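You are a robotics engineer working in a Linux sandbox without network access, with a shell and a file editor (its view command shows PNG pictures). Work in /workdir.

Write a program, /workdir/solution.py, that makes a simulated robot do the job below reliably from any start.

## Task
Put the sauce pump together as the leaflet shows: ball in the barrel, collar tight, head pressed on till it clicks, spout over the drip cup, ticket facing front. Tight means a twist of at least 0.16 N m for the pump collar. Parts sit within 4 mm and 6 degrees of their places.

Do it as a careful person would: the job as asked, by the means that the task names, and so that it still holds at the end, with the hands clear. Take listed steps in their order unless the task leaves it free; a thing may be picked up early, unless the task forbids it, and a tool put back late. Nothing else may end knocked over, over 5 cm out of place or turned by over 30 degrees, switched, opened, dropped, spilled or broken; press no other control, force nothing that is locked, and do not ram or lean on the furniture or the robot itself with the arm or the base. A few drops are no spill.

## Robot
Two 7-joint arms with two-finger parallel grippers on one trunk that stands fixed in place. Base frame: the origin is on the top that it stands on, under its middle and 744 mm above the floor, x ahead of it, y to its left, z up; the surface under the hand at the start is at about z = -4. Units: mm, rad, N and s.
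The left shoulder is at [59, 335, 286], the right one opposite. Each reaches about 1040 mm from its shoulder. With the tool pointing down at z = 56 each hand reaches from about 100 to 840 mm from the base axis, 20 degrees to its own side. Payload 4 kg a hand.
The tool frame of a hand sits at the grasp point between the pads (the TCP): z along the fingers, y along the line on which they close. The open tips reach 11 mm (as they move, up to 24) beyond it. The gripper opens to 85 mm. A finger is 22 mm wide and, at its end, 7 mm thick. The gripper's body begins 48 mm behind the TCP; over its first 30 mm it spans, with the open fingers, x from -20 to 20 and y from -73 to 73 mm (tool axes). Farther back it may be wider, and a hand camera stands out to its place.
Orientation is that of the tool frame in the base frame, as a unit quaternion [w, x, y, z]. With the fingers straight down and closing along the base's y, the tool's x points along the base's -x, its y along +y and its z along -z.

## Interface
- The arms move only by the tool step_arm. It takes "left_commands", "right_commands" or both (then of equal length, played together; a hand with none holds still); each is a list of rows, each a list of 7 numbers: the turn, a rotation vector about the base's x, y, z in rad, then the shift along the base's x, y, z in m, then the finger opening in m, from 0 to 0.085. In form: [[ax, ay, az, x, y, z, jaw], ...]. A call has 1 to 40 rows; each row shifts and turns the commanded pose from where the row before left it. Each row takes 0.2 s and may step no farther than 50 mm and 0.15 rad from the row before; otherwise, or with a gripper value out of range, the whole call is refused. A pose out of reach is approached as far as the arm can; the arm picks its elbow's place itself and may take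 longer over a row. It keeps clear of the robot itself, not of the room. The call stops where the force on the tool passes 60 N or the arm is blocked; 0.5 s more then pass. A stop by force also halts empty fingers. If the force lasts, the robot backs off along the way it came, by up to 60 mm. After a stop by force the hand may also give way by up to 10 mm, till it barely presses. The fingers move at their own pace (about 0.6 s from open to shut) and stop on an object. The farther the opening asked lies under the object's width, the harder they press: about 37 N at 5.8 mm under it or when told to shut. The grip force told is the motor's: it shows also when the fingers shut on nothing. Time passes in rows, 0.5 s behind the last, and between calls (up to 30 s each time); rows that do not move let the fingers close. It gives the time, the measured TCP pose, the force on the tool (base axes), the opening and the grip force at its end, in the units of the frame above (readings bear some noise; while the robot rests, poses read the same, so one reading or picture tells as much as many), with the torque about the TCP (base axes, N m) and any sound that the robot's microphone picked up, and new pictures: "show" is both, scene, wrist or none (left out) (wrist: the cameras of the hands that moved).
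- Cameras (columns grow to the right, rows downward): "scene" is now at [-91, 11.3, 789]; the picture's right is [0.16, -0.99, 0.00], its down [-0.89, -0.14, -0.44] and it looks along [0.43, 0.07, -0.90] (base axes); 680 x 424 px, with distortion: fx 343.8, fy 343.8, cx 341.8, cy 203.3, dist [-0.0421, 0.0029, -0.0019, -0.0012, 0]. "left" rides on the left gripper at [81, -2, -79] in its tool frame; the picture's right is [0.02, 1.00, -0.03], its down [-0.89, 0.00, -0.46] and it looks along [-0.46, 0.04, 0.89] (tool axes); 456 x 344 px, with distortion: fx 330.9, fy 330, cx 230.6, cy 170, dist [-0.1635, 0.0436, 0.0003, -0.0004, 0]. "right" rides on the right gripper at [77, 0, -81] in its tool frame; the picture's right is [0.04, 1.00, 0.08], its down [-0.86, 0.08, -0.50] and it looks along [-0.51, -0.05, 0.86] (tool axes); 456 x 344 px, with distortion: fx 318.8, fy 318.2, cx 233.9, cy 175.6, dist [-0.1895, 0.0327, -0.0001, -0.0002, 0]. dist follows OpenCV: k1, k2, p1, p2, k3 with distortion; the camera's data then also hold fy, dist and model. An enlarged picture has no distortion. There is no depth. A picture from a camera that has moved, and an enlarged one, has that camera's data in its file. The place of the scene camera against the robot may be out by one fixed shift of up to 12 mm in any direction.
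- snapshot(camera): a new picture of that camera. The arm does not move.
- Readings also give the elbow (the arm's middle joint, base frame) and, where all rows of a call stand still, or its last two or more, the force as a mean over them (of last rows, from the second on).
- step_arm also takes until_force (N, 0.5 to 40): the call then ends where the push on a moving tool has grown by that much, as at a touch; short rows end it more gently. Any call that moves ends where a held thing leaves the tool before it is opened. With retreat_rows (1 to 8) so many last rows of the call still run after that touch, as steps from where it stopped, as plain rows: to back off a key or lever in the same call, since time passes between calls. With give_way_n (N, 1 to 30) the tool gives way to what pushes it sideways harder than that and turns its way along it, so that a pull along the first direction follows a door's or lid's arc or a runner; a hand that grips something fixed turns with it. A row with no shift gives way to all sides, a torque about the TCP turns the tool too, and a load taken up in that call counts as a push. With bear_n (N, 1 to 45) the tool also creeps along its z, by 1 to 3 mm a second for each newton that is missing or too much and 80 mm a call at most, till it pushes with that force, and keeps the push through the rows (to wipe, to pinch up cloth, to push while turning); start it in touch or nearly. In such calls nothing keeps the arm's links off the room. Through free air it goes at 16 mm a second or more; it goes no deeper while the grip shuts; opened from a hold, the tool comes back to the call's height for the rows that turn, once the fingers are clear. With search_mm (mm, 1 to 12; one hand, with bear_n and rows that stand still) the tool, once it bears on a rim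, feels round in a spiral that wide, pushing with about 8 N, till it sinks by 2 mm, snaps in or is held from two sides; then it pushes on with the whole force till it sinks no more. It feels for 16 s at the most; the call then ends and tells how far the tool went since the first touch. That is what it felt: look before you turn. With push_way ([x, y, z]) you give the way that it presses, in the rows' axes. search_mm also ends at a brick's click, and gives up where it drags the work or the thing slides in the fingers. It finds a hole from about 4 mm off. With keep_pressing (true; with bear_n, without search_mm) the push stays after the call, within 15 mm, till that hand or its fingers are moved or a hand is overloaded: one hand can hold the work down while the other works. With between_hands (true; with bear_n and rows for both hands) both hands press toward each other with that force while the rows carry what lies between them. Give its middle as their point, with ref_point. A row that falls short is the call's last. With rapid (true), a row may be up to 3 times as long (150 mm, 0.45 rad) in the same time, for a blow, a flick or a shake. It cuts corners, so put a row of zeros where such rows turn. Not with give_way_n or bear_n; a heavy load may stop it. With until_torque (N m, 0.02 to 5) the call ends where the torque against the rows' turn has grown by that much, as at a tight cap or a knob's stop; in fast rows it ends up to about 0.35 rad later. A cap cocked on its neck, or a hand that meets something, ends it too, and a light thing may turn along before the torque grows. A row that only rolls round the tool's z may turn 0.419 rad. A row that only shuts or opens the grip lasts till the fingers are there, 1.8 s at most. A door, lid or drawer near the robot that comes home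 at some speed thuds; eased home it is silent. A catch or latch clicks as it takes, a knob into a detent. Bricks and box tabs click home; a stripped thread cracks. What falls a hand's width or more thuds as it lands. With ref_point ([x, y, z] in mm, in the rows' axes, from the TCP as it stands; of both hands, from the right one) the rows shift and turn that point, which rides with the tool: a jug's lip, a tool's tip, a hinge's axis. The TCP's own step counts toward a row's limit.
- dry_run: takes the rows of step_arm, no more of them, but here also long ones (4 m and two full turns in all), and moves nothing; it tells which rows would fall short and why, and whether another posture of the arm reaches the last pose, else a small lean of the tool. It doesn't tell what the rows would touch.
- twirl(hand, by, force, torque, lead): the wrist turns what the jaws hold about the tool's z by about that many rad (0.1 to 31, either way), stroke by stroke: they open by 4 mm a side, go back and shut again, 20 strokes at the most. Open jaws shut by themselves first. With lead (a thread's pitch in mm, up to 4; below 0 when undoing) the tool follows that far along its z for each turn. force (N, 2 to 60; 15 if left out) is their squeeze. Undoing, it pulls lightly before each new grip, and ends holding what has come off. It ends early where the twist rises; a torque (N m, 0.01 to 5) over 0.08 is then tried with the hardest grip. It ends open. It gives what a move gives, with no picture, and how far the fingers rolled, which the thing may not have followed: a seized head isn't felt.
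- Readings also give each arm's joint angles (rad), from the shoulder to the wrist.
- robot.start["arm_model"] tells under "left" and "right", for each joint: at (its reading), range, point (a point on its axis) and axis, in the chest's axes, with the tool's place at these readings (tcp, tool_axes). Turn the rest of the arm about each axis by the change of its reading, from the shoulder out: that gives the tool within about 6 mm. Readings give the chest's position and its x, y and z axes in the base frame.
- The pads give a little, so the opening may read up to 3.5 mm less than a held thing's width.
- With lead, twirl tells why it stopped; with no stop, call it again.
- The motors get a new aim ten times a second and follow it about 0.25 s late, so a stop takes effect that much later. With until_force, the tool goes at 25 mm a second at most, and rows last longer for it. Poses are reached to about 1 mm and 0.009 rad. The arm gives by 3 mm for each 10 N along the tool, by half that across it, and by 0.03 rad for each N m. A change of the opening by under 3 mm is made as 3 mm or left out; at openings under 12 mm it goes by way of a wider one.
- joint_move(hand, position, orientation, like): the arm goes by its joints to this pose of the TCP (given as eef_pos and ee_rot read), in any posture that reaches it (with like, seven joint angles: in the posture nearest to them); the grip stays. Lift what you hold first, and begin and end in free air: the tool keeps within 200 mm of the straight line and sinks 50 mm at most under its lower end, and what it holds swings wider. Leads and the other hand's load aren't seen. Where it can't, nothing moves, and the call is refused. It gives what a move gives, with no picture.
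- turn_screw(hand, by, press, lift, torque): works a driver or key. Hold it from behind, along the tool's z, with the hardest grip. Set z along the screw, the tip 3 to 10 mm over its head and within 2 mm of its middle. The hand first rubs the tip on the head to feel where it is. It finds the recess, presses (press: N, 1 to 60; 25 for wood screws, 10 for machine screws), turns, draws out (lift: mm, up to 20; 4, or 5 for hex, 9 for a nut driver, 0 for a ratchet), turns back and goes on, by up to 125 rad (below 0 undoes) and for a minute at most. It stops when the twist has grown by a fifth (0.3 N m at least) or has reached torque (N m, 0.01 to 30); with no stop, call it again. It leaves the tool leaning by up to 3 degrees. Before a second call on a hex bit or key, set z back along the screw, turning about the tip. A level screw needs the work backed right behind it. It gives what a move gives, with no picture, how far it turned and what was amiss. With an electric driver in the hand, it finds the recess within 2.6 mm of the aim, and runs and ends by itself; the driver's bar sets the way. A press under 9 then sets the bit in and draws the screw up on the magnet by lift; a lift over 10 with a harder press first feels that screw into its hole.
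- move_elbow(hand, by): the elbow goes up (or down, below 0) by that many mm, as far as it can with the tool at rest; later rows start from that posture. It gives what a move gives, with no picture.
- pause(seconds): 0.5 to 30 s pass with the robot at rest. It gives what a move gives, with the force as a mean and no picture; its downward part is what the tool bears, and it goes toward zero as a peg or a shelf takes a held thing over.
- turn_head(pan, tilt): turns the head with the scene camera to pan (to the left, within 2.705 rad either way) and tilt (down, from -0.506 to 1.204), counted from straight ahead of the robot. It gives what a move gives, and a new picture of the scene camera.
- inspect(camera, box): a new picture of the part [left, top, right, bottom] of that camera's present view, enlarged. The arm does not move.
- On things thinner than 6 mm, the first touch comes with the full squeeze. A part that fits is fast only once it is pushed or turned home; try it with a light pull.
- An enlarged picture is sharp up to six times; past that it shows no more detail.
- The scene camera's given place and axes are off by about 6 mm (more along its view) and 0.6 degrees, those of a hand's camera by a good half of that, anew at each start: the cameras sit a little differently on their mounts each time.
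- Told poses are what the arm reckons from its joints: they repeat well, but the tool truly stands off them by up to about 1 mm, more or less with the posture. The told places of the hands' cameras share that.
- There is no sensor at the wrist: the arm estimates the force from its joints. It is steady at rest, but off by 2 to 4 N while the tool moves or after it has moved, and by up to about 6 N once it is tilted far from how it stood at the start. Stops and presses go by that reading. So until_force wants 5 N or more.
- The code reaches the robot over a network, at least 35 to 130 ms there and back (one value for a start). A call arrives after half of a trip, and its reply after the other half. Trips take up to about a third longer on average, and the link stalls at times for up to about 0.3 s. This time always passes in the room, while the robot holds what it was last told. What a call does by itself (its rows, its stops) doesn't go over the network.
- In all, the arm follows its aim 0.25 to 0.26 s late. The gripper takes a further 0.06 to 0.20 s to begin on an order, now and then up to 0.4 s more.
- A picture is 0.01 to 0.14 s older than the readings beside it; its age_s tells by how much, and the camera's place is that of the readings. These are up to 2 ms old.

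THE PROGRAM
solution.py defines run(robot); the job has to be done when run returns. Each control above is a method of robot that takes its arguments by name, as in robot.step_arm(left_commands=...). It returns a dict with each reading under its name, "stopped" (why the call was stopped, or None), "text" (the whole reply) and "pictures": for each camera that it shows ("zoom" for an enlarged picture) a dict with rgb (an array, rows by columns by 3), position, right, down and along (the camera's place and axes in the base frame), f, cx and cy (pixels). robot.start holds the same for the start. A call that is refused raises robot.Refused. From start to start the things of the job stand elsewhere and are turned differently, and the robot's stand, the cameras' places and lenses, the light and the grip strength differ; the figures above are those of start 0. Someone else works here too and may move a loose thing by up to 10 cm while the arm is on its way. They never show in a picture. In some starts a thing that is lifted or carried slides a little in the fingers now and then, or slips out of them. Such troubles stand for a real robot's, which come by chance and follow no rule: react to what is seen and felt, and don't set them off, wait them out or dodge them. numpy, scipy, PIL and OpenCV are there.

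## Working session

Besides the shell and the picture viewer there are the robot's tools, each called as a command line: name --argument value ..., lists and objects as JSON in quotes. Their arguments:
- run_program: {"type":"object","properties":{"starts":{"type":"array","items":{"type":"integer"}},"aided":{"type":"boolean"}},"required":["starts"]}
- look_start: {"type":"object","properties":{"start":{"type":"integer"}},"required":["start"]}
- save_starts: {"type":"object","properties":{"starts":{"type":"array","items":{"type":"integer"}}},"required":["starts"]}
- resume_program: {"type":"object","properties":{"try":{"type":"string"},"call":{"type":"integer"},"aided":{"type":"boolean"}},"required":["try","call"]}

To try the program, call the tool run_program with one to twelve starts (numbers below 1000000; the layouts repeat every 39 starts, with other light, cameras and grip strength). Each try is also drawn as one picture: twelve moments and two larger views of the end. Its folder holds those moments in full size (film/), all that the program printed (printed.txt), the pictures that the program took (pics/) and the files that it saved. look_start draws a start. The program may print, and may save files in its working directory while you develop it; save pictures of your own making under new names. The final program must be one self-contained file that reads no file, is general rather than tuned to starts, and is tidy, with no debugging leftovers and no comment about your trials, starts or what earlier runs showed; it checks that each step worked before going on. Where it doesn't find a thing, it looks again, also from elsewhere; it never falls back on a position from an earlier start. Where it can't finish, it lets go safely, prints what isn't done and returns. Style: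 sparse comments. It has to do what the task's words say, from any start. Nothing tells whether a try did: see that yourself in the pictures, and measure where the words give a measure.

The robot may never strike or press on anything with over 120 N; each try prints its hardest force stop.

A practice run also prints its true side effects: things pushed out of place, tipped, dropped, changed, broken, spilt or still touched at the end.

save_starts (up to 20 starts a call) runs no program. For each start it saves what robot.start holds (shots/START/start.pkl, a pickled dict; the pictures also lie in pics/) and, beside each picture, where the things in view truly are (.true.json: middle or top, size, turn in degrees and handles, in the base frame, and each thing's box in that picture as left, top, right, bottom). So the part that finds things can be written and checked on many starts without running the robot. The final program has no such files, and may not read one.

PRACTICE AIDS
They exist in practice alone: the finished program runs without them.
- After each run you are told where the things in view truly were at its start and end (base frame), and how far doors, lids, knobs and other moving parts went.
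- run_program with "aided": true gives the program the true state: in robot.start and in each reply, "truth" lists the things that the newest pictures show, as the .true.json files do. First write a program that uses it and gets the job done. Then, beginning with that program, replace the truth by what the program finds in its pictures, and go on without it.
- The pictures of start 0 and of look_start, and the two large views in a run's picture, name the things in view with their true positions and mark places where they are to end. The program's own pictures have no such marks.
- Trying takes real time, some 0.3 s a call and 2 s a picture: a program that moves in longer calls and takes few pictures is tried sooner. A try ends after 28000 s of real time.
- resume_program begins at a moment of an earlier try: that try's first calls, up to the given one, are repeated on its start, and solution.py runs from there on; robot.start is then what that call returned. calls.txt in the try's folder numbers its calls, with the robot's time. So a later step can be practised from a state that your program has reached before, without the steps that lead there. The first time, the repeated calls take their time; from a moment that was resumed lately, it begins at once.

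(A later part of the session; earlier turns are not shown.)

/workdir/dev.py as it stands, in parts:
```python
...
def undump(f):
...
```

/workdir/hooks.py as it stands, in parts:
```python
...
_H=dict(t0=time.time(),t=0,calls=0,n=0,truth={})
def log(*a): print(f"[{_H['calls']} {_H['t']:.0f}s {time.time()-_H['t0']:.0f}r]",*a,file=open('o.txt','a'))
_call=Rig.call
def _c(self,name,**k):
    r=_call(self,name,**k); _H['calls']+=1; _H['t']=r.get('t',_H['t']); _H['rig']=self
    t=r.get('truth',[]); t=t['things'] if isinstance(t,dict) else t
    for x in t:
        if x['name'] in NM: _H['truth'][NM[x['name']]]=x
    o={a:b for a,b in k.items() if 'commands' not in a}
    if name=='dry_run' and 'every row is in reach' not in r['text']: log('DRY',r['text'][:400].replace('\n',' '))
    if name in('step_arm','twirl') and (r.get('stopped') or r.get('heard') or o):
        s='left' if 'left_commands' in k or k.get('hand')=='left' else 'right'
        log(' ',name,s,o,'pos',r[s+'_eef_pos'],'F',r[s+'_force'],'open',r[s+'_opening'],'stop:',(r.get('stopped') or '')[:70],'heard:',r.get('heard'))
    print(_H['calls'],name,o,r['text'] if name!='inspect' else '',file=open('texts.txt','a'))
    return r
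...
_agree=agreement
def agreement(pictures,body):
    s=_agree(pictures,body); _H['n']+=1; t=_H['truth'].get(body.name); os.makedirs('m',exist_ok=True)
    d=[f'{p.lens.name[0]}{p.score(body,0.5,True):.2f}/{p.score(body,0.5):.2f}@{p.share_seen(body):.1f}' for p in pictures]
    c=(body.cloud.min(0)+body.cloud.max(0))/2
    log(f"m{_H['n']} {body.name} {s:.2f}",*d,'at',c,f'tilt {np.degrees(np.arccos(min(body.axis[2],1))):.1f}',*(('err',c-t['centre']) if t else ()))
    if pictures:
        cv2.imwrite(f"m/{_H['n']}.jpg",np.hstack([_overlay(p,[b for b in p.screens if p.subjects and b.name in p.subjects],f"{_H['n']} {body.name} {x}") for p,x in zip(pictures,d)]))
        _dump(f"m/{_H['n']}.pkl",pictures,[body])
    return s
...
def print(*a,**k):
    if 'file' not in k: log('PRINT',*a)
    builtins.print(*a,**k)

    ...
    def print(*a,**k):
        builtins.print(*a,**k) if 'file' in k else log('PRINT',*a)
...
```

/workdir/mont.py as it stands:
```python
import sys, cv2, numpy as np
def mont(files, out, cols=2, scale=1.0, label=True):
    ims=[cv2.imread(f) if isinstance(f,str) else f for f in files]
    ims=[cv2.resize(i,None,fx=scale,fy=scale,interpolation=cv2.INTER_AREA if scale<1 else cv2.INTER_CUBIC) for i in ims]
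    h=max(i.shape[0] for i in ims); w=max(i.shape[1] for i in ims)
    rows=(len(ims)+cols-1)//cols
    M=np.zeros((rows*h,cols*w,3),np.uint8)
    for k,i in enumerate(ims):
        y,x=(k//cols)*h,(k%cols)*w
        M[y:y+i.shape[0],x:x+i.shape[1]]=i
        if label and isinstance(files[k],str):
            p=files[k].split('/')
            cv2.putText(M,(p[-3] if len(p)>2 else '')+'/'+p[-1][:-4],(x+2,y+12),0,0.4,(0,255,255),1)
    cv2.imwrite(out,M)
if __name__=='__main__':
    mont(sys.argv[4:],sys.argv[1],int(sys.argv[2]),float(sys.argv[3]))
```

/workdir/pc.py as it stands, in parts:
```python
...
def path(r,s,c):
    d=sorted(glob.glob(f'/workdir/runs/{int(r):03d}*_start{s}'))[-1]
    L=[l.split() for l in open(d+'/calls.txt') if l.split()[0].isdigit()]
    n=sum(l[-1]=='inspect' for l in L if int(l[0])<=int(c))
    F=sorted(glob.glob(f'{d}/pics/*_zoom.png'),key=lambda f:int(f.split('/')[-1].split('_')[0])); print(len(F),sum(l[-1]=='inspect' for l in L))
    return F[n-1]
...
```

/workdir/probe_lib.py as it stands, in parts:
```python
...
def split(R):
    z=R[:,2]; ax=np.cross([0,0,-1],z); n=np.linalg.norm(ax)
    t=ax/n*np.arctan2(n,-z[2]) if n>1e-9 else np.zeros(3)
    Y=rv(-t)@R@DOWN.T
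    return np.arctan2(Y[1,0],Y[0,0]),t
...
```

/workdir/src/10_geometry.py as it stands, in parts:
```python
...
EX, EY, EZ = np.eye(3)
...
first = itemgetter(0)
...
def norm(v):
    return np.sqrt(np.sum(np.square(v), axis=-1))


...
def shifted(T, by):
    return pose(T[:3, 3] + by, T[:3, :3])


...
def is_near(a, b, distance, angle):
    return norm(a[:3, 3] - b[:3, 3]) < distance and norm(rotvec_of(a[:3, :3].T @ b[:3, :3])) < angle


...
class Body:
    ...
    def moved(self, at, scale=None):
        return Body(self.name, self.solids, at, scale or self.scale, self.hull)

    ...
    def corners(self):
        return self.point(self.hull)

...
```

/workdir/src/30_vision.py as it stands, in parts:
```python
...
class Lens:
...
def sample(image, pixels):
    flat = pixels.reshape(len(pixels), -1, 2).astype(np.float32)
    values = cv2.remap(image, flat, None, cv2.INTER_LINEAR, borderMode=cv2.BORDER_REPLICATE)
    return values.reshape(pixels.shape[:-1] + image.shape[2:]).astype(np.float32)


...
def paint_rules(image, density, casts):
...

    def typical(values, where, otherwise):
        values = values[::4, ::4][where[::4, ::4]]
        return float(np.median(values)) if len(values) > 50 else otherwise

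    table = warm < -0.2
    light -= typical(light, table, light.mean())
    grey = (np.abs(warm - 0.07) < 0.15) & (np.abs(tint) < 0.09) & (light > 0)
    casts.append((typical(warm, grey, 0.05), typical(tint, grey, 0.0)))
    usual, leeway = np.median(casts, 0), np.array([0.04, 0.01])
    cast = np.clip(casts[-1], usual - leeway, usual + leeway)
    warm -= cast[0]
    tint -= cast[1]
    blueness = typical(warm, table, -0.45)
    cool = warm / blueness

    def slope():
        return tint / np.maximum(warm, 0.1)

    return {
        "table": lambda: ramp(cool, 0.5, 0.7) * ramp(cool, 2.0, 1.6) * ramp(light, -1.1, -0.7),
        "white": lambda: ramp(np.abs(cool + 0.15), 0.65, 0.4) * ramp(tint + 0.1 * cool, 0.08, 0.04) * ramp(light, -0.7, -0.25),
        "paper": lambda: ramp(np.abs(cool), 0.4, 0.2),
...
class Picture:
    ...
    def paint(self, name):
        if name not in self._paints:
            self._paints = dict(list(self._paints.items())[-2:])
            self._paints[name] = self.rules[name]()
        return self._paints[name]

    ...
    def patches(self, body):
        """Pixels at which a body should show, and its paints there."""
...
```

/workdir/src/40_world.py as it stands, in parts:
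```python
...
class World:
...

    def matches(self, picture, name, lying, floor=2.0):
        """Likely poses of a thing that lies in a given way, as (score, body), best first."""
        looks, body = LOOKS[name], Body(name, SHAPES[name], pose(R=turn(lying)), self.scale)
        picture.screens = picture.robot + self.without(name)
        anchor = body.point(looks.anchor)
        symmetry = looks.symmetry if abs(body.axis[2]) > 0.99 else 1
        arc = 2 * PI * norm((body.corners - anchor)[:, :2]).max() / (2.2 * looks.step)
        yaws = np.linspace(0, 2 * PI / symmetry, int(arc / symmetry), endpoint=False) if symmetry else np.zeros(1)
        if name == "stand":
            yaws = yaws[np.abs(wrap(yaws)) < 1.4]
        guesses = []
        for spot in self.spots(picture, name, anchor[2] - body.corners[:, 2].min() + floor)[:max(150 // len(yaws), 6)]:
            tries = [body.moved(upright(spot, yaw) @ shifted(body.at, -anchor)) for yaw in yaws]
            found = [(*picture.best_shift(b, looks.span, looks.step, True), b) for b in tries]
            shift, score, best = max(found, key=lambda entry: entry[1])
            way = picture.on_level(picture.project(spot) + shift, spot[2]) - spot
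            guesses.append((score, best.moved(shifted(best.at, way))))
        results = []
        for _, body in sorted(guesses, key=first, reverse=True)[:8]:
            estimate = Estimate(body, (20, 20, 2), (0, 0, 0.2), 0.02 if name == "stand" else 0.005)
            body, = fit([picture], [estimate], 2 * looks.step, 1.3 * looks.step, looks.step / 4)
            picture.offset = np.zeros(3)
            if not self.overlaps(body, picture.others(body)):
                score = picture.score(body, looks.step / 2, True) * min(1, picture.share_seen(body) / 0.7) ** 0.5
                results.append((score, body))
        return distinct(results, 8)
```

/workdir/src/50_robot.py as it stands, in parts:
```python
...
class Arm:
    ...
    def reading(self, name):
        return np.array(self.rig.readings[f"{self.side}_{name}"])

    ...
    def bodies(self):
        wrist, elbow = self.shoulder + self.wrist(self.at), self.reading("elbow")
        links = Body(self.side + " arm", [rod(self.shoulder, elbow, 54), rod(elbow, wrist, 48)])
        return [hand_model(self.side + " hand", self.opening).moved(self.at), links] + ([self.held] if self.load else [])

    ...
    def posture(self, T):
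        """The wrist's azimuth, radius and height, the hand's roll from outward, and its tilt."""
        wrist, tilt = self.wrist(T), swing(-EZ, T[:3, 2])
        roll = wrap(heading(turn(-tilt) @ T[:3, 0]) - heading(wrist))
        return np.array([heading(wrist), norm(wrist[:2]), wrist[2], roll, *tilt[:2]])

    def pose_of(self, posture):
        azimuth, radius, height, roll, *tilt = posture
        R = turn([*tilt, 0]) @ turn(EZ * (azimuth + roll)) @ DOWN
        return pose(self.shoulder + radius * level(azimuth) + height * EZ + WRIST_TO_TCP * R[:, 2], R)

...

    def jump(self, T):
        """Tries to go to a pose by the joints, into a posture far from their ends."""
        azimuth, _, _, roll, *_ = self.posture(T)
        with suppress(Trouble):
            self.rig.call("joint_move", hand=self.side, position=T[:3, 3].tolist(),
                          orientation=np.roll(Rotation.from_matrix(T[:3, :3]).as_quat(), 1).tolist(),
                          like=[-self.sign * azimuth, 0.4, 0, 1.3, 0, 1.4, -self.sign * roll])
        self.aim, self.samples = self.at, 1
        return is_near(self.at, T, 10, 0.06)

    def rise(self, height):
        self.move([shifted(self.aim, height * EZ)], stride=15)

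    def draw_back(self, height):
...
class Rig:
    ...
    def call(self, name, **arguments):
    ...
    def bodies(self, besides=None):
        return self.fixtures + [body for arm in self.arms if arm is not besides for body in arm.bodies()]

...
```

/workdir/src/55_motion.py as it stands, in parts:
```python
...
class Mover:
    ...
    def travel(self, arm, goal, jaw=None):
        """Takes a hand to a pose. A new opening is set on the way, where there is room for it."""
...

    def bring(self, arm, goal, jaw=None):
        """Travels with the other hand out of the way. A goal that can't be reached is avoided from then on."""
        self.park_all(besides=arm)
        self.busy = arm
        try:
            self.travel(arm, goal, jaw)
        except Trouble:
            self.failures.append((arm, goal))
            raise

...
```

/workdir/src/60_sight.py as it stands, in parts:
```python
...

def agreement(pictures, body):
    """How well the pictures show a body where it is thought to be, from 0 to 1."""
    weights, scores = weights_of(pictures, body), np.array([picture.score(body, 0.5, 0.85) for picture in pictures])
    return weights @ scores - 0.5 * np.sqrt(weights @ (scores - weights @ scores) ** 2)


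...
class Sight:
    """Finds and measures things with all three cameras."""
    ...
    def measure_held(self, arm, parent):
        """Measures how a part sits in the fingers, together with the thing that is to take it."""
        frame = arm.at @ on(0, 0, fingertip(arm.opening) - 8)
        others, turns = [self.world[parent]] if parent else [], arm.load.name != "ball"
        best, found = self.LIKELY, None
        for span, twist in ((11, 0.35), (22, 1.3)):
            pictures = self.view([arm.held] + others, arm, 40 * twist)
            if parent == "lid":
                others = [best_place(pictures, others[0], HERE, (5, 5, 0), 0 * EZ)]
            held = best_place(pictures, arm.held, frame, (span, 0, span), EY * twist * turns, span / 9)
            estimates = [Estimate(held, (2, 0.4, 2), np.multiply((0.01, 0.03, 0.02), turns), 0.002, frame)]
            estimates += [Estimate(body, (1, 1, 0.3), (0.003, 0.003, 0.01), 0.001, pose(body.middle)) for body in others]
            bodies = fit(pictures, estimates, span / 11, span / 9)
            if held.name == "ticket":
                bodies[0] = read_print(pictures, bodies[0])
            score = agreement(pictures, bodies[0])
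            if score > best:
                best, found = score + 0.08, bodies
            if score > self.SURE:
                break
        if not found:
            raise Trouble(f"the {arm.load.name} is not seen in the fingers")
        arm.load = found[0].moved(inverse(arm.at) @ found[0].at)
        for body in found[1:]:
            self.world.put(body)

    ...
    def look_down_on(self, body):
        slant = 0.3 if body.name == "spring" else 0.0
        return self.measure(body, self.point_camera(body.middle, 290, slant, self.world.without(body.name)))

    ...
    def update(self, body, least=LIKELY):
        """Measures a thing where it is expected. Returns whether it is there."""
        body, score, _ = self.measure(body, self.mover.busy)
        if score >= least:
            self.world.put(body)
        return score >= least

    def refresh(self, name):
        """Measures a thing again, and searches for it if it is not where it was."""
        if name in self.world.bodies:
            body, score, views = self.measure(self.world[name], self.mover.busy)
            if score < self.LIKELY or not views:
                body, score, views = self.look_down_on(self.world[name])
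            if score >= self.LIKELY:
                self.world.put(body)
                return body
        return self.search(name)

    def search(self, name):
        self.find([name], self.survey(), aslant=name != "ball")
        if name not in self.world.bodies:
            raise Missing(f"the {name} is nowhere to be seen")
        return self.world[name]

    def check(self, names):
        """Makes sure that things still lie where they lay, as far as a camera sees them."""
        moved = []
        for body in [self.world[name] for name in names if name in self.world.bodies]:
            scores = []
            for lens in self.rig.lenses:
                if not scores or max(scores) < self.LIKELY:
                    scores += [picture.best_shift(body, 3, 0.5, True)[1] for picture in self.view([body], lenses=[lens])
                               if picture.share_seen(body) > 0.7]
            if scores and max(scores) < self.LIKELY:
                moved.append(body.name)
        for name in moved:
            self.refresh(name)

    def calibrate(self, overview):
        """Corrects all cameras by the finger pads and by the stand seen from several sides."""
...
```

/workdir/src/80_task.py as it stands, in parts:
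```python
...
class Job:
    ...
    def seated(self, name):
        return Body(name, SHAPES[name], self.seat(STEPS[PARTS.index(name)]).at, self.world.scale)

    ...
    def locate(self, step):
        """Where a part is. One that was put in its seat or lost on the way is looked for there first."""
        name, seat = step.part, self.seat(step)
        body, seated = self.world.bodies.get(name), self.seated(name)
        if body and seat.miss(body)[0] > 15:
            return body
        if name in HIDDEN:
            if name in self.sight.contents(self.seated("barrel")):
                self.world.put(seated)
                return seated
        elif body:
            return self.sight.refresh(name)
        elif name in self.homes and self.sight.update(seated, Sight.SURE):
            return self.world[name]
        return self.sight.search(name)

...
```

```bash
cd /workdir && python3 - <<'EOF'
import re,glob,os
for d in sorted(glob.glob('runs/0[234]*')):
    if not os.path.exists(d+'/texts.txt'): continue
    t=open(d+'/texts.txt').read()
    parts=re.split(r'\n(?=\d+ (?:step_arm|inspect|dry_run|joint_move|twirl|turn_head) )',t)
    prev=None
    for p in parts:
        if p.split()[1]=='joint_move':
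            side=re.search(r"'hand': '(\w+)'",p).group(1)
            g=lambda q,k:re.search(side+'_'+k+r': (.*)',q).group(1)
            print(d,p.split()[0],side,g(prev,'joint angles'),'->',g(p,'joint angles'),g(prev,'eef_pos'),g(p,'eef_pos'),'open',g(p,'opening'))
        if p.split()[1] in('step_arm','joint_move'): prev=p
EOF
cat > solution.py <<'EOF'
import numpy as np
def run(robot):
    r=robot.pause(seconds=0.5)
    def tr(name,**k):
        try:
            x=getattr(robot,name)(**k); print(name,'OK',x['left_joint angles'],x['left_elbow'],x['left_eef_pos'],x['t'],x['stopped']); return x
        except robot.Refused as e: print(name,'REFUSED',e)
    r=tr('step_arm',left_commands=[[0,0,0,0,0.04,0,0]]*5)
    p=r['left_eef_pos']; q=r['left_ee_rot']
    tr('joint_move',hand='left',position=[p[0],p[1]+20,p[2]],orientation=q)
    tr('joint_move',hand='left',position=p,orientation=q,like=[0.1,0.4,0,1.3,0,1.4,-1.0])
    r=tr('step_arm',left_commands=[[0,0,0,0,0.0,-0.03,0]]*4)
    p=r['left_eef_pos']; q=r['left_ee_rot']
    tr('joint_move',hand='left',position=p,orientation=q,like=[0.1,0.4,0,1.3,0,1.4,-1.0])
    tr('move_elbow',hand='left',by=100)
    r=tr('step_arm',left_commands=[[0,0,0,-0.04,0.0,0,0]]*3)
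    tr('move_elbow',hand='left',by=100)
    r=tr('step_arm',left_commands=[[0,0,0,-0.04,0.0,0,0]]*1)
    tr('move_elbow',hand='left',by=100)
    r=tr('step_arm',left_commands=[[0,0,0,0.02,-0.03,0,0]]*8)
    raise SystemExit
EOF
```

```text
runs/026_start4 697 left [-1.422, -0.661, -1.813, 0.717, -0.667, 1.99, -0.632] -> [1.11, -0.586, 1.644, 1.176, 0.133, 2.051, -1.211] [216.6, -153.4, 459.6] [230.2, 598.9, 458.5] open 85.1
runs/026_start5 650 left [-1.482, -0.635, -1.892, 0.721, -0.735, 2.026, -0.67] -> [-1.881, 0.485, -1.145, 1.114, -0.003, 2.053, -1.098] [201.4, -154.3, 460.0] [229.6, 600.2, 460.1] open 84.6
runs/026_start5 746 left [-1.538, -0.579, -2.14, 0.719, -0.572, 1.974, -0.745] -> [-1.888, 0.485, -1.155, 1.117, 0.0, 2.049, -1.101] [200.6, -154.9, 459.9] [229.1, 600.0, 460.1] open 84.6
runs/030_start6 1171 left [-1.489, -0.581, -2.03, 0.714, -0.592, 1.991, -0.719] -> [-1.93, 0.497, -1.223, 1.1, -0.003, 2.051, -1.201] [202.8, -147.2, 470.9] [229.5, 600.1, 470.2] open 85.2
runs/031_start8 432 right [1.07, -0.609, 1.553, 1.162, 0.141, 2.047, -1.342] -> [-1.726, 0.436, -0.969, 1.063, -0.075, 2.053, -0.995] [230.4, -598.7, 469.8] [261.2, -596.0, 470.2] open 17.6
runs/035_start6 625 left [0.463, 0.379, 1.316, 1.171, 2.557, -1.496, -2.747] -> [-0.522, 0.227, -0.152, 1.14, -0.058, 1.398, -0.052] [559.6, 487.3, 474.5] [543.0, 505.5, 474.8] open 85.2
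runs/037_start15 50 right [2.909, -0.463, 1.344, 1.347, 0.593, 1.602, -0.499] -> [0.695, 0.103, -0.257, 1.279, 0.014, 1.496, 0.098] [319.5, 12.4, 464.8] [315.4, 14.5, 465.9] open 85.1
runs/037_start15 659 left [0.949, -0.421, 1.611, 1.237, 0.127, 1.939, -1.016] -> [-1.29, 0.185, -0.204, 1.18, -0.234, 1.941, -0.565] [230.6, 600.2, 469.0] [267.4, 593.8, 470.1] open 17.3
runs/038_start15 49 right [2.911, -0.457, 1.349, 1.349, 0.592, 1.6, -0.497] -> [0.674, 0.105, -0.279, 1.278, 0.016, 1.496, 0.101] [319.3, 12.3, 464.1] [315.9, 14.4, 466.1] open 85.1
runs/039_start26 234 left [0.988, -0.37, 1.724, 1.229, 0.093, 1.946, -0.866] -> [-1.335, 0.195, -0.312, 1.169, -0.194, 1.944, -0.545] [230.7, 600.6, 468.5] [270.5, 589.9, 469.8] open 27.1
runs/039_start49 263 left [2.716, -0.569, 1.504, 1.159, 0.401, 2.051, -1.183] -> [0.265, 0.281, -0.323, 1.059, -0.026, 1.937, -0.668] [359.4, 163.0, 461.2] [377.4, 130.7, 461.8] open 43.2
runs/040_start79 49 right [3.023, -0.546, 1.335, 1.278, 0.686, 1.676, -0.555] -> [0.752, 0.148, -0.18, 1.21, -0.009, 1.527, 0.106] [330.0, 24.4, 469.3] [326.7, 26.9, 470.6] open 85.2
runs/040_start80 282 left [2.548, -0.386, 1.6, 1.236, 0.41, 1.859, -0.967] -> [0.48, 0.173, -0.016, 1.161, -0.007, 1.805, -0.648] [396.2, 180.2, 463.1] [391.9, 147.4, 464.6] open 63.2
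runs/040_start94 1097 left [2.361, -0.892, 0.955, 1.559, 0.124, 1.646, 0.979] -> [-0.274, 0.068, -0.461, 1.478, -0.576, 1.958, 1.948] [246.5, 138.4, 476.8] [253.7, 138.4, 477.2] open 52.4
```

resume_program --try "040_start80" --call 206

```text
start 80: the program ran to its end; ended at 182 s after 12 calls; force stops 0; side effects: pump pot is still touched; picture: runs/042_start80/film.png
truly, at the start (base frame, mm): square sauce pot middle [347.0, 99.0, 40.0], turned -106.0 degrees; sauce pot lid middle [131.0, 195.0, 5.0], turned 149.0 degrees; pump barrel middle [427.0, -222.0, 59.0], turned -99.0 degrees; pump spring middle [115.0, -72.0, 8.0], turned 66.0 degrees; pump plunger middle [411.0, -380.0, 24.0], turned -164.0 degrees; drip cup middle [176.0, -322.0, 4.0], turned 105.0 degrees; oyster sauce ticket middle [368.0, 256.0, 18.0], turned 142.0 degrees; pump collar middle [91.0, -220.0, 6.0], turned -105.0 degrees; pump head middle [269.0, -406.0, 4.0], turned -83.0 degrees; leaflet middle [575.0, -99.0, 124.0], turned -95.0 degrees; tasting cups carton middle [549.0, -517.0, 98.0], turned -76.0 degrees; draining board middle [355.0, -243.0, 13.0], turned -124.0 degrees
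truly, at the end (base frame, mm): square sauce pot middle [402.0, 114.0, 291.0], turned -82.0 degrees; sauce pot lid middle [131.0, 195.0, 5.0], turned 149.0 degrees; pump barrel middle [427.0, -222.0, 59.0], turned -99.0 degrees; valve ball middle [288.0, -265.0, 3.0], turned 107.0 degrees; pump spring middle [115.0, -72.0, 8.0], turned 66.0 degrees; pump plunger middle [411.0, -380.0, 24.0], turned -164.0 degrees; drip cup middle [176.0, -322.0, 4.0], turned 105.0 degrees; oyster sauce ticket middle [368.0, 256.0, 18.0], turned 142.0 degrees; pump collar middle [91.0, -220.0, 6.0], turned -105.0 degrees; pump head middle [269.0, -406.0, 4.0], turned -83.0 degrees; leaflet middle [575.0, -99.0, 124.0], turned -95.0 degrees; ticket rest middle [368.0, 256.0, -1.0], turned -38.0 degrees; tasting cups carton middle [549.0, -517.0, 98.0], turned -76.0 degrees
step_arm OK [2.178, -0.398, 1.48, 1.279, 0.426, 1.871, -0.709] [159.1, 453.0, 676.1] [409.0, 287.6, 463.1] 169.8 None
joint_move OK [2.084, -0.316, 1.581, 1.286, 0.339, 1.833, -0.55] [132.2, 433.0, 687.9] [409.2, 307.4, 463.0] 171.0 None
joint_move REFUSED it found no way there; nothing moved
step_arm OK [2.009, -0.356, 1.58, 1.677, 0.367, 1.464, -0.607] [130.0, 452.1, 681.9] [409.2, 307.4, 342.9] 172.4 None
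joint_move REFUSED it found no way there; nothing moved
move_elbow OK [2.042, -0.215, 1.784, 1.677, 0.222, 1.415, -0.424] [110.0, 398.7, 698.1] [408.7, 307.1, 342.9] 173.7 None
step_arm OK [2.014, 0.4, 2.421, 1.936, -0.257, 1.506, 0.321] [3.0, 171.9, 672.1] [289.1, 307.5, 343.2] 175.5 None
move_elbow OK [2.965, 0.211, 3.005, 1.922, -0.023, 1.422, -0.091] [-24.0, 296.9, 697.0] [289.1, 307.0, 343.2] 178.1 None
step_arm OK [2.829, 0.328, 2.943, 1.991, -0.058, 1.463, -0.01] [-64.1, 270.9, 684.0] [249.4, 307.3, 343.2] 178.9 None
move_elbow OK [2.831, 0.325, 2.944, 1.99, -0.058, 1.464, -0.01] [-64.1, 270.9, 684.0] [249.7, 307.3, 343.2] 179.7 None
step_arm OK [3.039, -0.468, 2.005, 1.41, 0.429, 1.527, -1.148] [244.9, 334.0, 663.9] [409.3, 67.0, 343.0] 182.1 None
```

```bash
cd /workdir && cat > solution.py <<'EOF'
import numpy as np
def run(robot):
    r=robot.pause(seconds=0.5)
    def tr(name,**k):
        try:
            x=getattr(robot,name)(**k); print(name,'OK',x['left_joint angles'],x['left_eef_pos'],x['t'],x['stopped']); return x
        except robot.Refused as e: print(name,'REFUSED',np.round(k.get('like'),1))
    r=tr('step_arm',left_commands=[[0,0,0,0,0.04,0,0]]*5)
    p=r['left_eef_pos']; q=r['left_ee_rot']
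    goal=np.array([0.1,0.1,0,1.3,0,1.7,-0.2])
    tr('joint_move',hand='left',position=p,orientation=q,like=goal.tolist())
    for f in 0.33,0.5,1,1:
        a=np.array(r['left_joint angles'])
        r=tr('joint_move',hand='left',position=p,orientation=q,like=(a+f*(goal-a)).tolist()) or r
    tr('step_arm',left_commands=[[0,0,0,0,0.0,0,0.05]]*3)
    tr('joint_move',hand='left',position=p,orientation=q,like=[0.1,0.4,0,1.3,0,1.4,-1.0])
    raise SystemExit
EOF
```

```text
(no output)
```

resume_program --try "040_start80" --call 206

```text
start 80: the program ran to its end; ended at 183 s after 9 calls; force stops 0; side effects: pump pot was dropped, not set down; picture: runs/043_start80/film.png
truly, at the start (base frame, mm): square sauce pot middle [347.0, 99.0, 40.0], turned -106.0 degrees; sauce pot lid middle [131.0, 195.0, 5.0], turned 149.0 degrees; pump barrel middle [427.0, -222.0, 59.0], turned -99.0 degrees; pump spring middle [115.0, -72.0, 8.0], turned 66.0 degrees; pump plunger middle [411.0, -380.0, 24.0], turned -164.0 degrees; drip cup middle [176.0, -322.0, 4.0], turned 105.0 degrees; oyster sauce ticket middle [368.0, 256.0, 18.0], turned 142.0 degrees; pump collar middle [91.0, -220.0, 6.0], turned -105.0 degrees; pump head middle [269.0, -406.0, 4.0], turned -83.0 degrees; leaflet middle [575.0, -99.0, 124.0], turned -95.0 degrees; tasting cups carton middle [549.0, -517.0, 98.0], turned -76.0 degrees; draining board middle [355.0, -243.0, 13.0], turned -124.0 degrees
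truly, at the end (base frame, mm): square sauce pot middle [419.0, 353.0, 40.0], turned -145.0 degrees; sauce pot lid middle [131.0, 195.0, 5.0], turned 149.0 degrees; pump barrel middle [427.0, -222.0, 59.0], turned -99.0 degrees; valve ball middle [288.0, -265.0, 3.0], turned 107.0 degrees; pump spring middle [115.0, -72.0, 8.0], turned 66.0 degrees; pump plunger middle [411.0, -380.0, 24.0], turned -164.0 degrees; drip cup middle [176.0, -322.0, 4.0], turned 105.0 degrees; oyster sauce ticket middle [356.0, 237.0, 18.0], turned 157.0 degrees; pump collar middle [91.0, -220.0, 6.0], turned -105.0 degrees; pump head middle [269.0, -406.0, 4.0], turned -83.0 degrees; tasting cups carton middle [549.0, -517.0, 98.0], turned -76.0 degrees; tasting cups carton middle [565.0, 413.0, 98.0], turned -85.0 degrees
step_arm OK [2.178, -0.398, 1.48, 1.279, 0.426, 1.871, -0.709] [409.0, 287.6, 463.1] 169.8 None
joint_move REFUSED [ 0.1  0.1  0.   1.3  0.   1.7 -0.2]
joint_move OK [1.213, 0.213, 1.429, 1.283, -0.215, 1.81, 0.021] [408.9, 287.6, 463.0] 173.1 None
joint_move OK [0.74, 0.103, 0.723, 1.271, -0.061, 1.784, -0.171] [409.1, 288.0, 463.0] 175.8 None
joint_move OK [0.166, 0.101, 0.049, 1.251, 0.002, 1.782, -0.255] [409.3, 287.5, 462.8] 178.2 None
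joint_move OK [0.166, 0.101, 0.051, 1.251, 0.002, 1.782, -0.255] [409.3, 287.5, 462.7] 178.9 None
step_arm OK [0.166, 0.099, 0.051, 1.253, 0.002, 1.78, -0.253] [409.4, 287.5, 462.5] 180.5 None
joint_move OK [-0.368, 0.136, -0.597, 1.236, 0.086, 1.785, -0.346] [408.9, 287.1, 462.8] 182.8 None
```

```bash
cd /workdir && python3 build.py hooks.py >/dev/null; cat rm.py st.py ap.sh ed.py ev.sh sm.sh; cat src/10_geometry.py | sed -n 1,120p
```

```text
from dev import *
log=print
def remeasure(run,n):
    P,B,R,L=undump(f'runs/{run}/m/{n}.pkl'); w=World(); w.scale=B[0].scale
    s=Sight(None,w,None); s.view=lambda *a,**k:P
    for p in P: p.offset=np.zeros(3)
    b,score,_=s.measure(B[0]); return B[0],b,score
if __name__=='__main__':
    for a in sys.argv[1:]:
        r,s,ns=a.split(':')
        for n in ns.split(','):
            t=time.time(); o,b,sc=remeasure(f'{r}_start{s}',n); print(a,n,b.name,*(round(np.degrees(np.arccos(x.axis[2])),1) for x in(o,b)),b.origin-o.origin,round(sc,2),round(time.time()-t,1))
# load a pickled Job state offline
import sys,types,pickle,build,time
def load(f):
    m=types.ModuleType('<run_path>'); sys.modules['<run_path>']=m
    exec(compile(build.text(['/workdir/hooks.py']).replace("file=open('o.txt','a')","file=sys.stdout"),'sol','exec'),m.__dict__)
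    return m,pickle.load(open(f,'rb'))[0]
#!/bin/bash
# apply edit script from stdin, then dev build
cd /workdir && python3 -c "import sys; from ed import *; exec(sys.stdin.read())" && python3 build.py hooks.py "$@" && python3 -m pyflakes solution.py 2>/dev/null | grep -v -E "redefinition|imported but|unable" ; python3 -c "import ast;ast.parse(open('/workdir/solution.py').read())"
import glob
def sub(f,a,b,n=1):
    f=glob.glob(f'/workdir/src/{f}*')[0] if f[0].isdigit() else f
    s=open(f).read(); assert a in s,(f,a[:70]); open(f,'w').write(s.replace(a,b,n))
def cut(f,a,z,b):
    "replace from marker a up to (not including) marker z"
    f=glob.glob(f'/workdir/src/{f}*')[0] if f[0].isdigit() else f
    s=open(f).read(); i=s.index(a); j=s.index(z,i+1) if z else len(s); open(f,'w').write(s[:i]+b+s[j:])
#!/bin/bash
for d in /workdir/runs/$1_start${2:-*}; do echo -n "${d##*start}: "; grep -E "DROP|FAIL|PRINT|left the tool" $d/o.txt | grep -v "on purpose" | sed -E 's/^\[([0-9]+)[^]]*\] /\1 /; s/DROP (\w+) \[.* ([0-9]+)\.[0-9]? *\]/DROP \1 z\2/; s/PRINT Trouble with the \w+: //; s/(FAIL \w+).*/\1/; s/ step_arm.*left the tool.*/SLIP/; s/the //g; s/there (was|is) //' | uniq -c -f1 | sed -E 's/^ *1 //; s/^ *([2-9]) /\1x /' | tr '\n' '|'; echo; done
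#!/bin/bash
# one-line summaries of a run: last miss of each part, troubles
for d in /workdir/runs/$1_start*; do echo -n "${d##*start}: "; awk '/ miss /{m[$5]=$6"/"$7"/"$8; n[$5]++} /heard: snap/{s++} /rose to the torque/{t++} /left the tool/&&!/PRINT/{d++} /PRINT/{p++} END{split("pot lid barrel plunger collar head cup ticket",P," "); for(i=1;i<=8;i++) printf "%s%d %s ", substr(P[i],1,3), n[P[i]], m[P[i]]; printf "snap%d tight%d drops%d prints%d\n",s,t,d,p}' $d/o.txt; done
"""Assembles the sauce pump with two arms.

Parts are found by fitting solid models to enlarged camera pictures, moved along
collision-checked paths, and measured again in the hand and in their seats.
Lengths are in mm, angles in rad, poses are 4 x 4 matrices in the base frame.
"""
import itertools
from collections import namedtuple
from contextlib import suppress
from copy import copy
from functools import cached_property, lru_cache
from operator import itemgetter

import cv2
import numpy as np
from scipy.optimize import minimize
from scipy.spatial.transform import Rotation

PI = np.pi
EX, EY, EZ = np.eye(3)
HERE = np.eye(4)
DOWN = np.diag([1.0, -1.0, -1.0])
first = itemgetter(0)


# ---------------------------------------------------------------- geometry

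def norm(v):
    return np.sqrt(np.sum(np.square(v), axis=-1))


def unit(v):
    return v / np.maximum(norm(v), 1e-12)[..., None]


def wrap(angle, period=2 * PI):
    return (angle + period / 2) % period - period / 2


def heading(v):
    return np.arctan2(v[1], v[0])


def level(angle):
    return np.array([np.cos(angle), np.sin(angle), 0.0])


def turn(rotvec):
    return cv2.Rodrigues(np.asarray(rotvec, float))[0]


def rotvec_of(R):
    return Rotation.from_matrix(R).as_rotvec()


def swing(a, b):
    """The shortest rotation vector that takes direction a to direction b."""
    axis = np.cross(a, b)
    return unit(axis) * np.arctan2(norm(axis), np.dot(a, b))


def pose(p=(0, 0, 0), R=None):
    T = np.eye(4)
    T[:3, 3] = p
    if R is not None:
        T[:3, :3] = R
    return T


def upright(p, yaw=0.0):
    return pose(p, turn(EZ * yaw))


def shifted(T, by):
    return pose(T[:3, 3] + by, T[:3, :3])


def inverse(T):
    return pose(-T[:3, :3].T @ T[:3, 3], T[:3, :3].T)


def is_near(a, b, distance, angle):
    return norm(a[:3, 3] - b[:3, 3]) < distance and norm(rotvec_of(a[:3, :3].T @ b[:3, :3])) < angle


def apply(T, points):
    return np.asarray(points) @ T[:3, :3].T + T[:3, 3]


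def thinned(points, count):
    return points[np.random.default_rng(0).permutation(len(points))[:count]]


def circle(count):
    a = np.arange(count) * 2 * PI / count
    return np.c_[np.cos(a), np.sin(a), np.zeros(count)]


def slab(origin, ways, low, high):
    """Where rays enter and leave the range from low to high."""
    ways = np.where(np.abs(ways) < 1e-9, 1e-9, ways)
    a, b = (low - origin) / ways, (high - origin) / ways
    return np.minimum(a, b), np.maximum(a, b)


def first_hit(outer, inner=None):
    enter, leave = outer
    if inner is not None:
        in_hollow = (inner[0] <= enter + 1e-6) & (inner[1] > enter)
        enter = np.where(in_hollow, inner[1], enter)
    return np.where((enter < leave - 1e-6) & (enter > 0), enter, np.inf)


class Round:
    """A cylinder or cone about z, with an optional bore. Radii may be (foot, top) pairs."""

    def __init__(self, paint, z, radius, bore=0.0, at=HERE, rims=(0, 1), sides=True, mouth=True):
        self.paint, self.z, self.rims, self.sides, self.mouth = paint, np.array(z, float), rims, sides, mouth
        self.radius, self.bore, self.at = np.ones(2) * radius, np.ones(2) * bore, at
```

```bash
cd /workdir && python3 - <<'EOF'
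# statistics: coloured vs plain scores over normal runs, by part
import re,glob,collections,numpy as np
S=collections.defaultdict(list)
for f in glob.glob('runs/03[789]_*/o.txt'):
    L=open(f).read().split('\n')
    for i,l in enumerate(L):
        m=re.match(r'\[.*?\] m(\d+) (\w+) (-?[\d.]+) (.*) at',l)
        if m and i+1<len(L) and 'slide' in L[i+1]:
            S[m.group(2)].append((float(m.group(3)),f[5:-6],m.group(1),m.group(4)))
for k,v in S.items():
    v.sort(); print(k,len(v),'median',v[len(v)//2][0]); 
    for x in v[:3]: print('   ',x)
EOF
cat > t35.py <<'EOF'
from dev import *
P,B,R,L=undump('runs/040_start79/m/43.pkl')
for p in P[1:]:
    px,_=p.patches(B[0]); c=sample(p.image.astype(np.float32),px)
    l=np.log(c+8); im=np.log(p.image.astype(np.float32)+8); w=im[...,0]-im[...,2]; t=w<-0.2
    print(p.lens.name,np.percentile(c,[10,50,90],axis=0).round(),'light',np.percentile(l.mean(1),[10,50,90])-np.median(im.mean(2)[t]),'warm',np.percentile(l[:,0]-l[:,2],[10,50,90]).round(2)*100,'table',np.median(w[t]),'white',sample(p.paint('white'),px).mean(),p.lens.casts)
EOF
python3 t35.py
```

```text
pot 26 median 0.79
    (0.75, '037_start7', '26', 's0.87/0.87@0.7 l0.83/0.84@0.5 r0.70/0.73@0.9')
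    (0.76, '039_start26', '18', 's0.89/0.90@0.8 l0.75/0.79@0.9 r0.73/0.77@0.5')
    (0.77, '037_start6', '18', 's0.80/0.80@0.6 l0.80/0.82@0.5 r0.76/0.77@0.9')
lid 47 median 0.79
    (0.67, '037_start12', '40', 's0.88/0.89@0.6 l0.62/0.64@0.9 r0.76/0.77@0.8')
    (0.74, '037_start12', '35', 's0.89/0.90@0.6 l0.72/0.76@0.9 r0.77/0.79@0.8')
    (0.75, '038_start19', '19', 's0.85/0.87@0.5 l0.75/0.78@0.8 r0.74/0.80@0.9')
barrel 21 median 0.6
    (0.55, '039_start22', '25', 's0.52/0.60@0.8 l0.52/0.73@0.8 r0.73/0.74@0.8')
    (0.56, '038_start16', '30', 's0.62/0.63@0.4 l0.78/0.83@0.9 r0.47/0.63@0.8')
    (0.58, '039_start20', '22', 's0.66/0.74@0.7 l0.52/0.74@0.8 r0.93/0.93@0.4')
ball 31 median 0.53
    (0.05, '038_start12', '33', 's0.00/0.00@0.0 l-0.02/-0.17@1.0 r0.22/0.46@1.0')
    (0.09, '038_start4', '33', 's0.00/0.00@0.0 l0.00/0.01@1.0 r0.22/0.74@1.0')
    (0.1, '037_start4', '33', 's0.00/0.00@0.0 l0.00/0.01@1.0 r0.22/0.84@1.0')
spring 41 median 0.51
    (0.36, '038_start4', '37', 's0.62/0.63@0.7 l0.40/0.47@0.5 r0.29/0.44@1.0')
    (0.37, '037_start6', '38', 's0.79/0.79@0.2 l0.26/0.30@0.8 r0.48/0.51@1.0')
    (0.37, '037_start6', '41', 's0.77/0.77@0.2 l0.26/0.31@0.8 r0.47/0.51@1.0')
plunger 23 median 0.52
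    (0.38, '039_start25', '36', 's0.62/0.72@0.4 l0.35/0.48@0.8 r0.43/0.59@0.7')
    (0.45, '039_start20', '31', 's0.65/0.71@0.4 l0.46/0.59@0.9 r0.42/0.55@0.9')
    (0.46, '038_start12', '38', 's0.69/0.78@0.4 l0.46/0.61@1.0 r0.45/0.55@0.8')
collar 26 median 0.69
    (0.33, '039_start25', '52', 'r0.32/0.37@1.0')
    (0.6, '039_start26', '42', 's0.73/0.75@0.5 l0.54/0.63@1.0 r0.74/0.75@0.8')
    (0.61, '037_start6', '49', 's0.68/0.69@0.7 l0.64/0.73@0.8 r0.58/0.61@1.0')
head 25 median 0.7
    (0.47, '038_start12', '49', 's0.41/0.56@0.9 l0.47/0.55@0.8 r0.73/0.75@0.9')
    (0.47, '038_start12', '50', 's0.40/0.56@0.9 l0.47/0.53@0.8 r0.73/0.74@0.9')
    (0.63, '039_start25', '62', 's0.79/0.81@0.7 l0.62/0.69@0.9 r0.60/0.60@0.6')
cup 22 median 0.61
    (0.37, '038_start15', '51', 'l0.46/0.69@0.4 r0.34/0.54@1.0')
    (0.47, '038_start19', '48', 'l0.41/0.72@0.6 r0.44/0.69@1.0')
    (0.5, '038_start16', '52', 'l0.47/0.72@1.0 r0.46/0.64@0.5')
ticket 35 median 0.74
    (0.67, '037_start8', '52', 's0.77/0.83@0.6 l0.00/0.00@0.0 r0.62/0.83@0.7')
    (0.67, '038_start12', '60', 's0.89/0.90@0.3 l0.64/0.83@1.0 r0.70/0.82@0.8')
    (0.67, '039_start26', '58', 's0.72/0.80@0.4 l0.61/0.80@0.7 r0.71/0.82@0.7')
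left [[ 26.  26.  26.]
 [ 59.  63.  66.]
 [ 95.  99. 106.]] light [-1.02 -0.29  0.14] warm [-15. -10.   7.] table -0.2646923 white 0.13867714 [(0.05, 0.0)]
right [[ 36.  35.  34.]
 [ 82.  83.  86.]
 [121. 121. 133.]] light [-0.86 -0.1   0.26] warm [-7. -2. 13.] table -0.71562004 white 0.7190629 [(-0.044275760650634766, -0.023941516876220703)]
```

```bash
cd /workdir && cp -r src src_039 && ./ap.sh <<'EOF'
# shoulder
cut('50','    def jump(self, T):','    def rise(','''    def jump(self, T):
        """Tries to go to a pose by the joints, and by stages into a posture far from their ends."""
        azimuth, _, _, roll, *_ = self.posture(T)
        plain = np.array([-self.sign * azimuth, 0.3, 0, 1.3, 0, 1.6, -self.sign * roll])
        for share in 1 / 3, 1 / 2, 1:
            with suppress(Trouble):
                self.rig.call("joint_move", hand=self.side, position=T[:3, 3].tolist(),
                              orientation=np.roll(Rotation.from_matrix(T[:3, :3]).as_quat(), 1).tolist(),
                              like=(share * plain + (1 - share) * self.reading("joint angles")).tolist())
        self.aim, self.samples = self.at, 1
        return is_near(self.at, T, 10, 0.06)

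''')
sub('55','''        self.busy = arm
        try:
''','''        self.busy = arm
        self.unwind(arm)
        try:
''')
sub('55','''    def bring(self, arm, goal, jaw=None):''','''    def unwind(self, arm):
        """Turns an arm whose shoulder has wound itself up back to its plain posture, high over the table."""
        if abs(arm.reading("joint angles")[2]) > 1.5 and not arm.load:
            with suppress(Trouble):
                self.travel(arm, arm.pose_of([0, 400, 440, 0, 0, 0]))
                arm.jump(arm.aim)

    def bring(self, arm, goal, jaw=None):''')
# colours
sub('30','''    casts.append((typical(warm, grey, 0.05), typical(tint, grey, 0.0)))
    usual, leeway = np.median(casts, 0), np.array([0.04, 0.01])
    cast = np.clip(casts[-1], usual - leeway, usual + leeway)
    warm -= cast[0]
    tint -= cast[1]
    blueness = typical(warm, table, -0.45)
''','''    casts.append((typical(warm, grey, 0.05), typical(tint, grey, 0.0), typical(warm, table, -0.42)))
    usual = np.median(casts, 0)
    cast = np.clip(casts[-1], usual - (0.04, 0.01, 1), usual + (0.04, 0.01, 0.1))
    warm -= cast[0]
    tint -= cast[1]
    blueness = float(cast[2] - cast[0])
''')
sub('60','''def agreement(pictures, body):''','''def agreement(pictures, body, coloured=0.85):''')
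sub('60','''picture.score(body, 0.5, 0.85) for picture in pictures])''','''picture.score(body, 0.5, coloured) for picture in pictures])''')
sub('60','''            score = agreement(pictures, bodies[0])
''','''            score = agreement(pictures, bodies[0], 0.6)
''')
sub('hooks.py','''def agreement(pictures,body):
    s=_agree(pictures,body);''','''def agreement(pictures,body,*a):
    s=_agree(pictures,body,*a);''')
sub('hooks.py','''    r=_call(self,name,**k); _H['calls']+=1;''','''    try: r=_call(self,name,**k)
    except Trouble as t: log('REFUSED',t); raise
    if name=='joint_move': log('JOINT',k['hand'],r[k['hand']+'_joint angles'])
    _H['calls']+=1;''')
# refresh / check / locate
sub('60','''            if score < self.LIKELY or not views:
                body, score, views = self.look_down_on(self.world[name])
''','''            if score < self.LIKELY or not views:
                with suppress(Trouble):
                    body, score, views = self.look_down_on(self.world[name])
''')
sub('60','''        for name in moved:
            self.refresh(name)
''','''        for name in moved:
            with suppress(Trouble):
                self.refresh(name)
''')
sub('80','''        elif name in self.homes and self.sight.update(seated, Sight.SURE):
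            return self.world[name]
''','''        elif name in self.homes:
            for height in sorted({0, 0.7 * step.catch}):
                if self.sight.update(seated.moved(shifted(seated.at, height * EZ)), Sight.SURE):
                    return self.world[name]
''')
# on the lid
sub('40','''    def matches(self, picture, name, lying, floor=2.0):
        """Likely poses of a thing that lies in a given way, as (score, body), best first."""''','''    def matches(self, picture, name, lying):
        """Likely poses of a thing that lies in a given way on the table or the lid, as (score, body), best first."""''')
sub('40','''        guesses = []
        for spot in self.spots(picture, name, anchor[2] - body.corners[:, 2].min() + floor)[:max(150 // len(yaws), 6)]:
''','''        height, lid, guesses = anchor[2] - body.corners[:, 2].min(), self.bodies.get("lid"), []
        spots = list(self.spots(picture, name, height + 2)[:max(150 // len(yaws), 6)])
        if lid and lid.foot > self.table + 50:
            high = self.spots(picture, name, height + lid.foot + 9 - self.table)
            spots += list(high[norm((high - lid.origin)[:, :2]) < lid.reach][:6])
        for spot in spots:
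''')
EOF
cat dev.py | head -30; sed -n 262,386p src/10_geometry.py
```

```text
import sys; sys.path.insert(0,'/workdir')
import glob as _g
for _f in sorted(_g.glob('/workdir/src/[0-9]*.py')): exec(compile(open(_f).read(),_f,'exec'))
import pickle,time,json,os,glob
from mont import mont
np.set_printoptions(precision=2,suppress=True,linewidth=170)
def overlay(pic,bodies,text='',k=1,col=(0,255,0)):
    im=cv2.cvtColor(np.clip(pic.image,0,255).astype(np.uint8),cv2.COLOR_RGB2BGR)
    im=cv2.resize(im,None,fx=k,fy=k,interpolation=cv2.INTER_CUBIC if k>=1 else cv2.INTER_AREA)
    for b in bodies:
        _,px,n=pic.outline(b)
        for p,q in zip((px+0.5)*k-0.5,n):
            t=np.array([q[1],-q[0]])*1.2
            cv2.line(im,tuple(np.round((p-t)*16).astype(int).tolist()),tuple(np.round((p+t)*16).astype(int).tolist()),col,1,cv2.LINE_8,4)
    cv2.putText(im,text,(2,12),0,0.45,(0,0,0),3);cv2.putText(im,text,(2,12),0,0.45,(0,255,255),1)
    return im
class _L: pass
def undump(f):
    P,B,R=pickle.load(open(f,'rb')); L={}; out=[]
    def mk(n,at,sc):
        if n in SHAPES: return Body(n,SHAPES[n],at,sc)
        if n.endswith('hand'): return hand_model(n,R[n.split()[0]+'_opening']).moved(at)
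    for d in P:
        p=Picture.__new__(Picture); p.offset=np.zeros(3); p.slack=1.0; p.__dict__.update(d); p._fields={}; p._paints={}; p.image=cv2.imdecode(d['image'],1)
        l=L.setdefault(d['lens'][0],_L()); l.name,l.fix=d['lens']; l.casts=[]; p.lens=l
        p.screens=[b for b in (mk(*s) for s in d['screens']) if b]; p.robot=[b for b in p.screens if 'hand' in b.name]; out.append(p)
    return out,[mk(*b) for b in B],R,list(L.values())
        ring = circle(36) @ turn(swing(EZ, way)).T
        return [self.radius * (way * share + ring * np.sqrt(1 - share ** 2))], [np.cross(way, ring)]

    def hit(self, origin, ways):
        b = ways @ origin
        root = np.sqrt(np.maximum(b * b - origin @ origin + self.radius ** 2, 0))
        return first_hit((-b - root, -b + root))

    def distance(self, points):
        return norm(points) - self.radius

    def skin(self, gap):
        ring = circle(max(8, int(2 * PI * self.radius / gap) // 4 * 4)) * self.radius
        return np.vstack([np.roll(ring, k, axis=1) for k in range(3)])


class Body:
    """A named set of solids with a pose and a size factor."""

    def __init__(self, name, solids, at=HERE, scale=1.0, hull=None):
        self.name, self.solids, self.at, self.scale = name, solids, at, scale
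        self.hull = np.vstack([apply(s.at, s.skin(1e3)) for s in solids]) if hull is None else hull

    def moved(self, at, scale=None):
        return Body(self.name, self.solids, at, scale or self.scale, self.hull)

    def resized(self, scale, about):
        return self.moved(shifted(self.at, (self.origin - about) * (scale / self.scale - 1)), scale)

    def joined(self, other, at):
        """This body with another one's solids fixed to it at a pose in its own frame."""
        solids = [copy(solid) for solid in other.solids]
        for solid in solids:
            solid.at = at @ solid.at
        return Body(self.name, self.solids + solids, self.at, self.scale)

    @property
    def origin(self):
        return self.at[:3, 3]

    @property
    def axis(self):
        return self.at[:3, 2]

    @property
    def yaw(self):
        return heading(self.at[:3, 0])

    @cached_property
    def corners(self):
        return self.point(self.hull)

    @cached_property
    def middle(self):
        return self.point((self.hull.min(0) + self.hull.max(0)) / 2)

    @cached_property
    def reach(self):
        return norm(self.corners - self.middle).max()

    @property
    def height(self):
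        return self.hull[:, 2].max() * self.scale

    @property
    def foot(self):
        return self.corners[:, 2].min()

    @property
    def top(self):
        return self.corners[:, 2].max()

    @cached_property
    def cloud(self):
        return self.skin(16 if self.solids[0].paint in ("robot", "brown", "paper") else 5)

    def point(self, local):
        return apply(self.at, np.multiply(local, self.scale))

    def local(self, points):
        return apply(inverse(self.at), points) / self.scale

    def _by_solid(self, points):
        local = self.local(points)
        return [(s, local if s.at is HERE else apply(inverse(s.at), local)) for s in self.solids]

    def edges(self, eye):
        points, ways = [], []
        for solid, local in self._by_solid(eye):
            p, w = solid.edges(local)
            if p:
                points.append(self.point(apply(solid.at, np.vstack(p))))
                ways.append(np.vstack(w) @ (self.at @ solid.at)[:3, :3].T)
        return np.vstack(points), np.vstack(ways)

    def hits(self, eye, ways):
        """Ray lengths to each solid, one row a solid."""
        return self.scale * np.array([s.hit(local, ways @ (self.at @ s.at)[:3, :3]) for s, local in self._by_solid(eye)])

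    def distance(self, points):
        return self.scale * np.min([s.distance(local) for s, local in self._by_solid(points)], 0)

    def clearance(self, points, far=30.0):
        local = self.local(points)
        near = np.all((local > self.hull.min(0) - far) & (local < self.hull.max(0) + far), 1)
        return min(self.distance(points[near]).min(), far) if near.any() else far

    def skin(self, gap):
        return self.point(np.vstack([apply(s.at, s.skin(gap)) for s in self.solids]))


def ray_lengths(bodies, eye, ways):
    lengths = np.full(len(ways), np.inf)
    for body in bodies:
        toward = body.middle - eye
        near = toward @ toward - (ways @ toward) ** 2 < 1.2 * body.reach ** 2
        if near.any():
            lengths[near] = np.minimum(lengths[near], body.hits(eye, ways[near]).min(0))
    return lengths


def in_sight(points, eye, bodies, slack=1.0):
    return ray_lengths(bodies, eye, unit(points - eye)) > norm(points - eye) - slack
```

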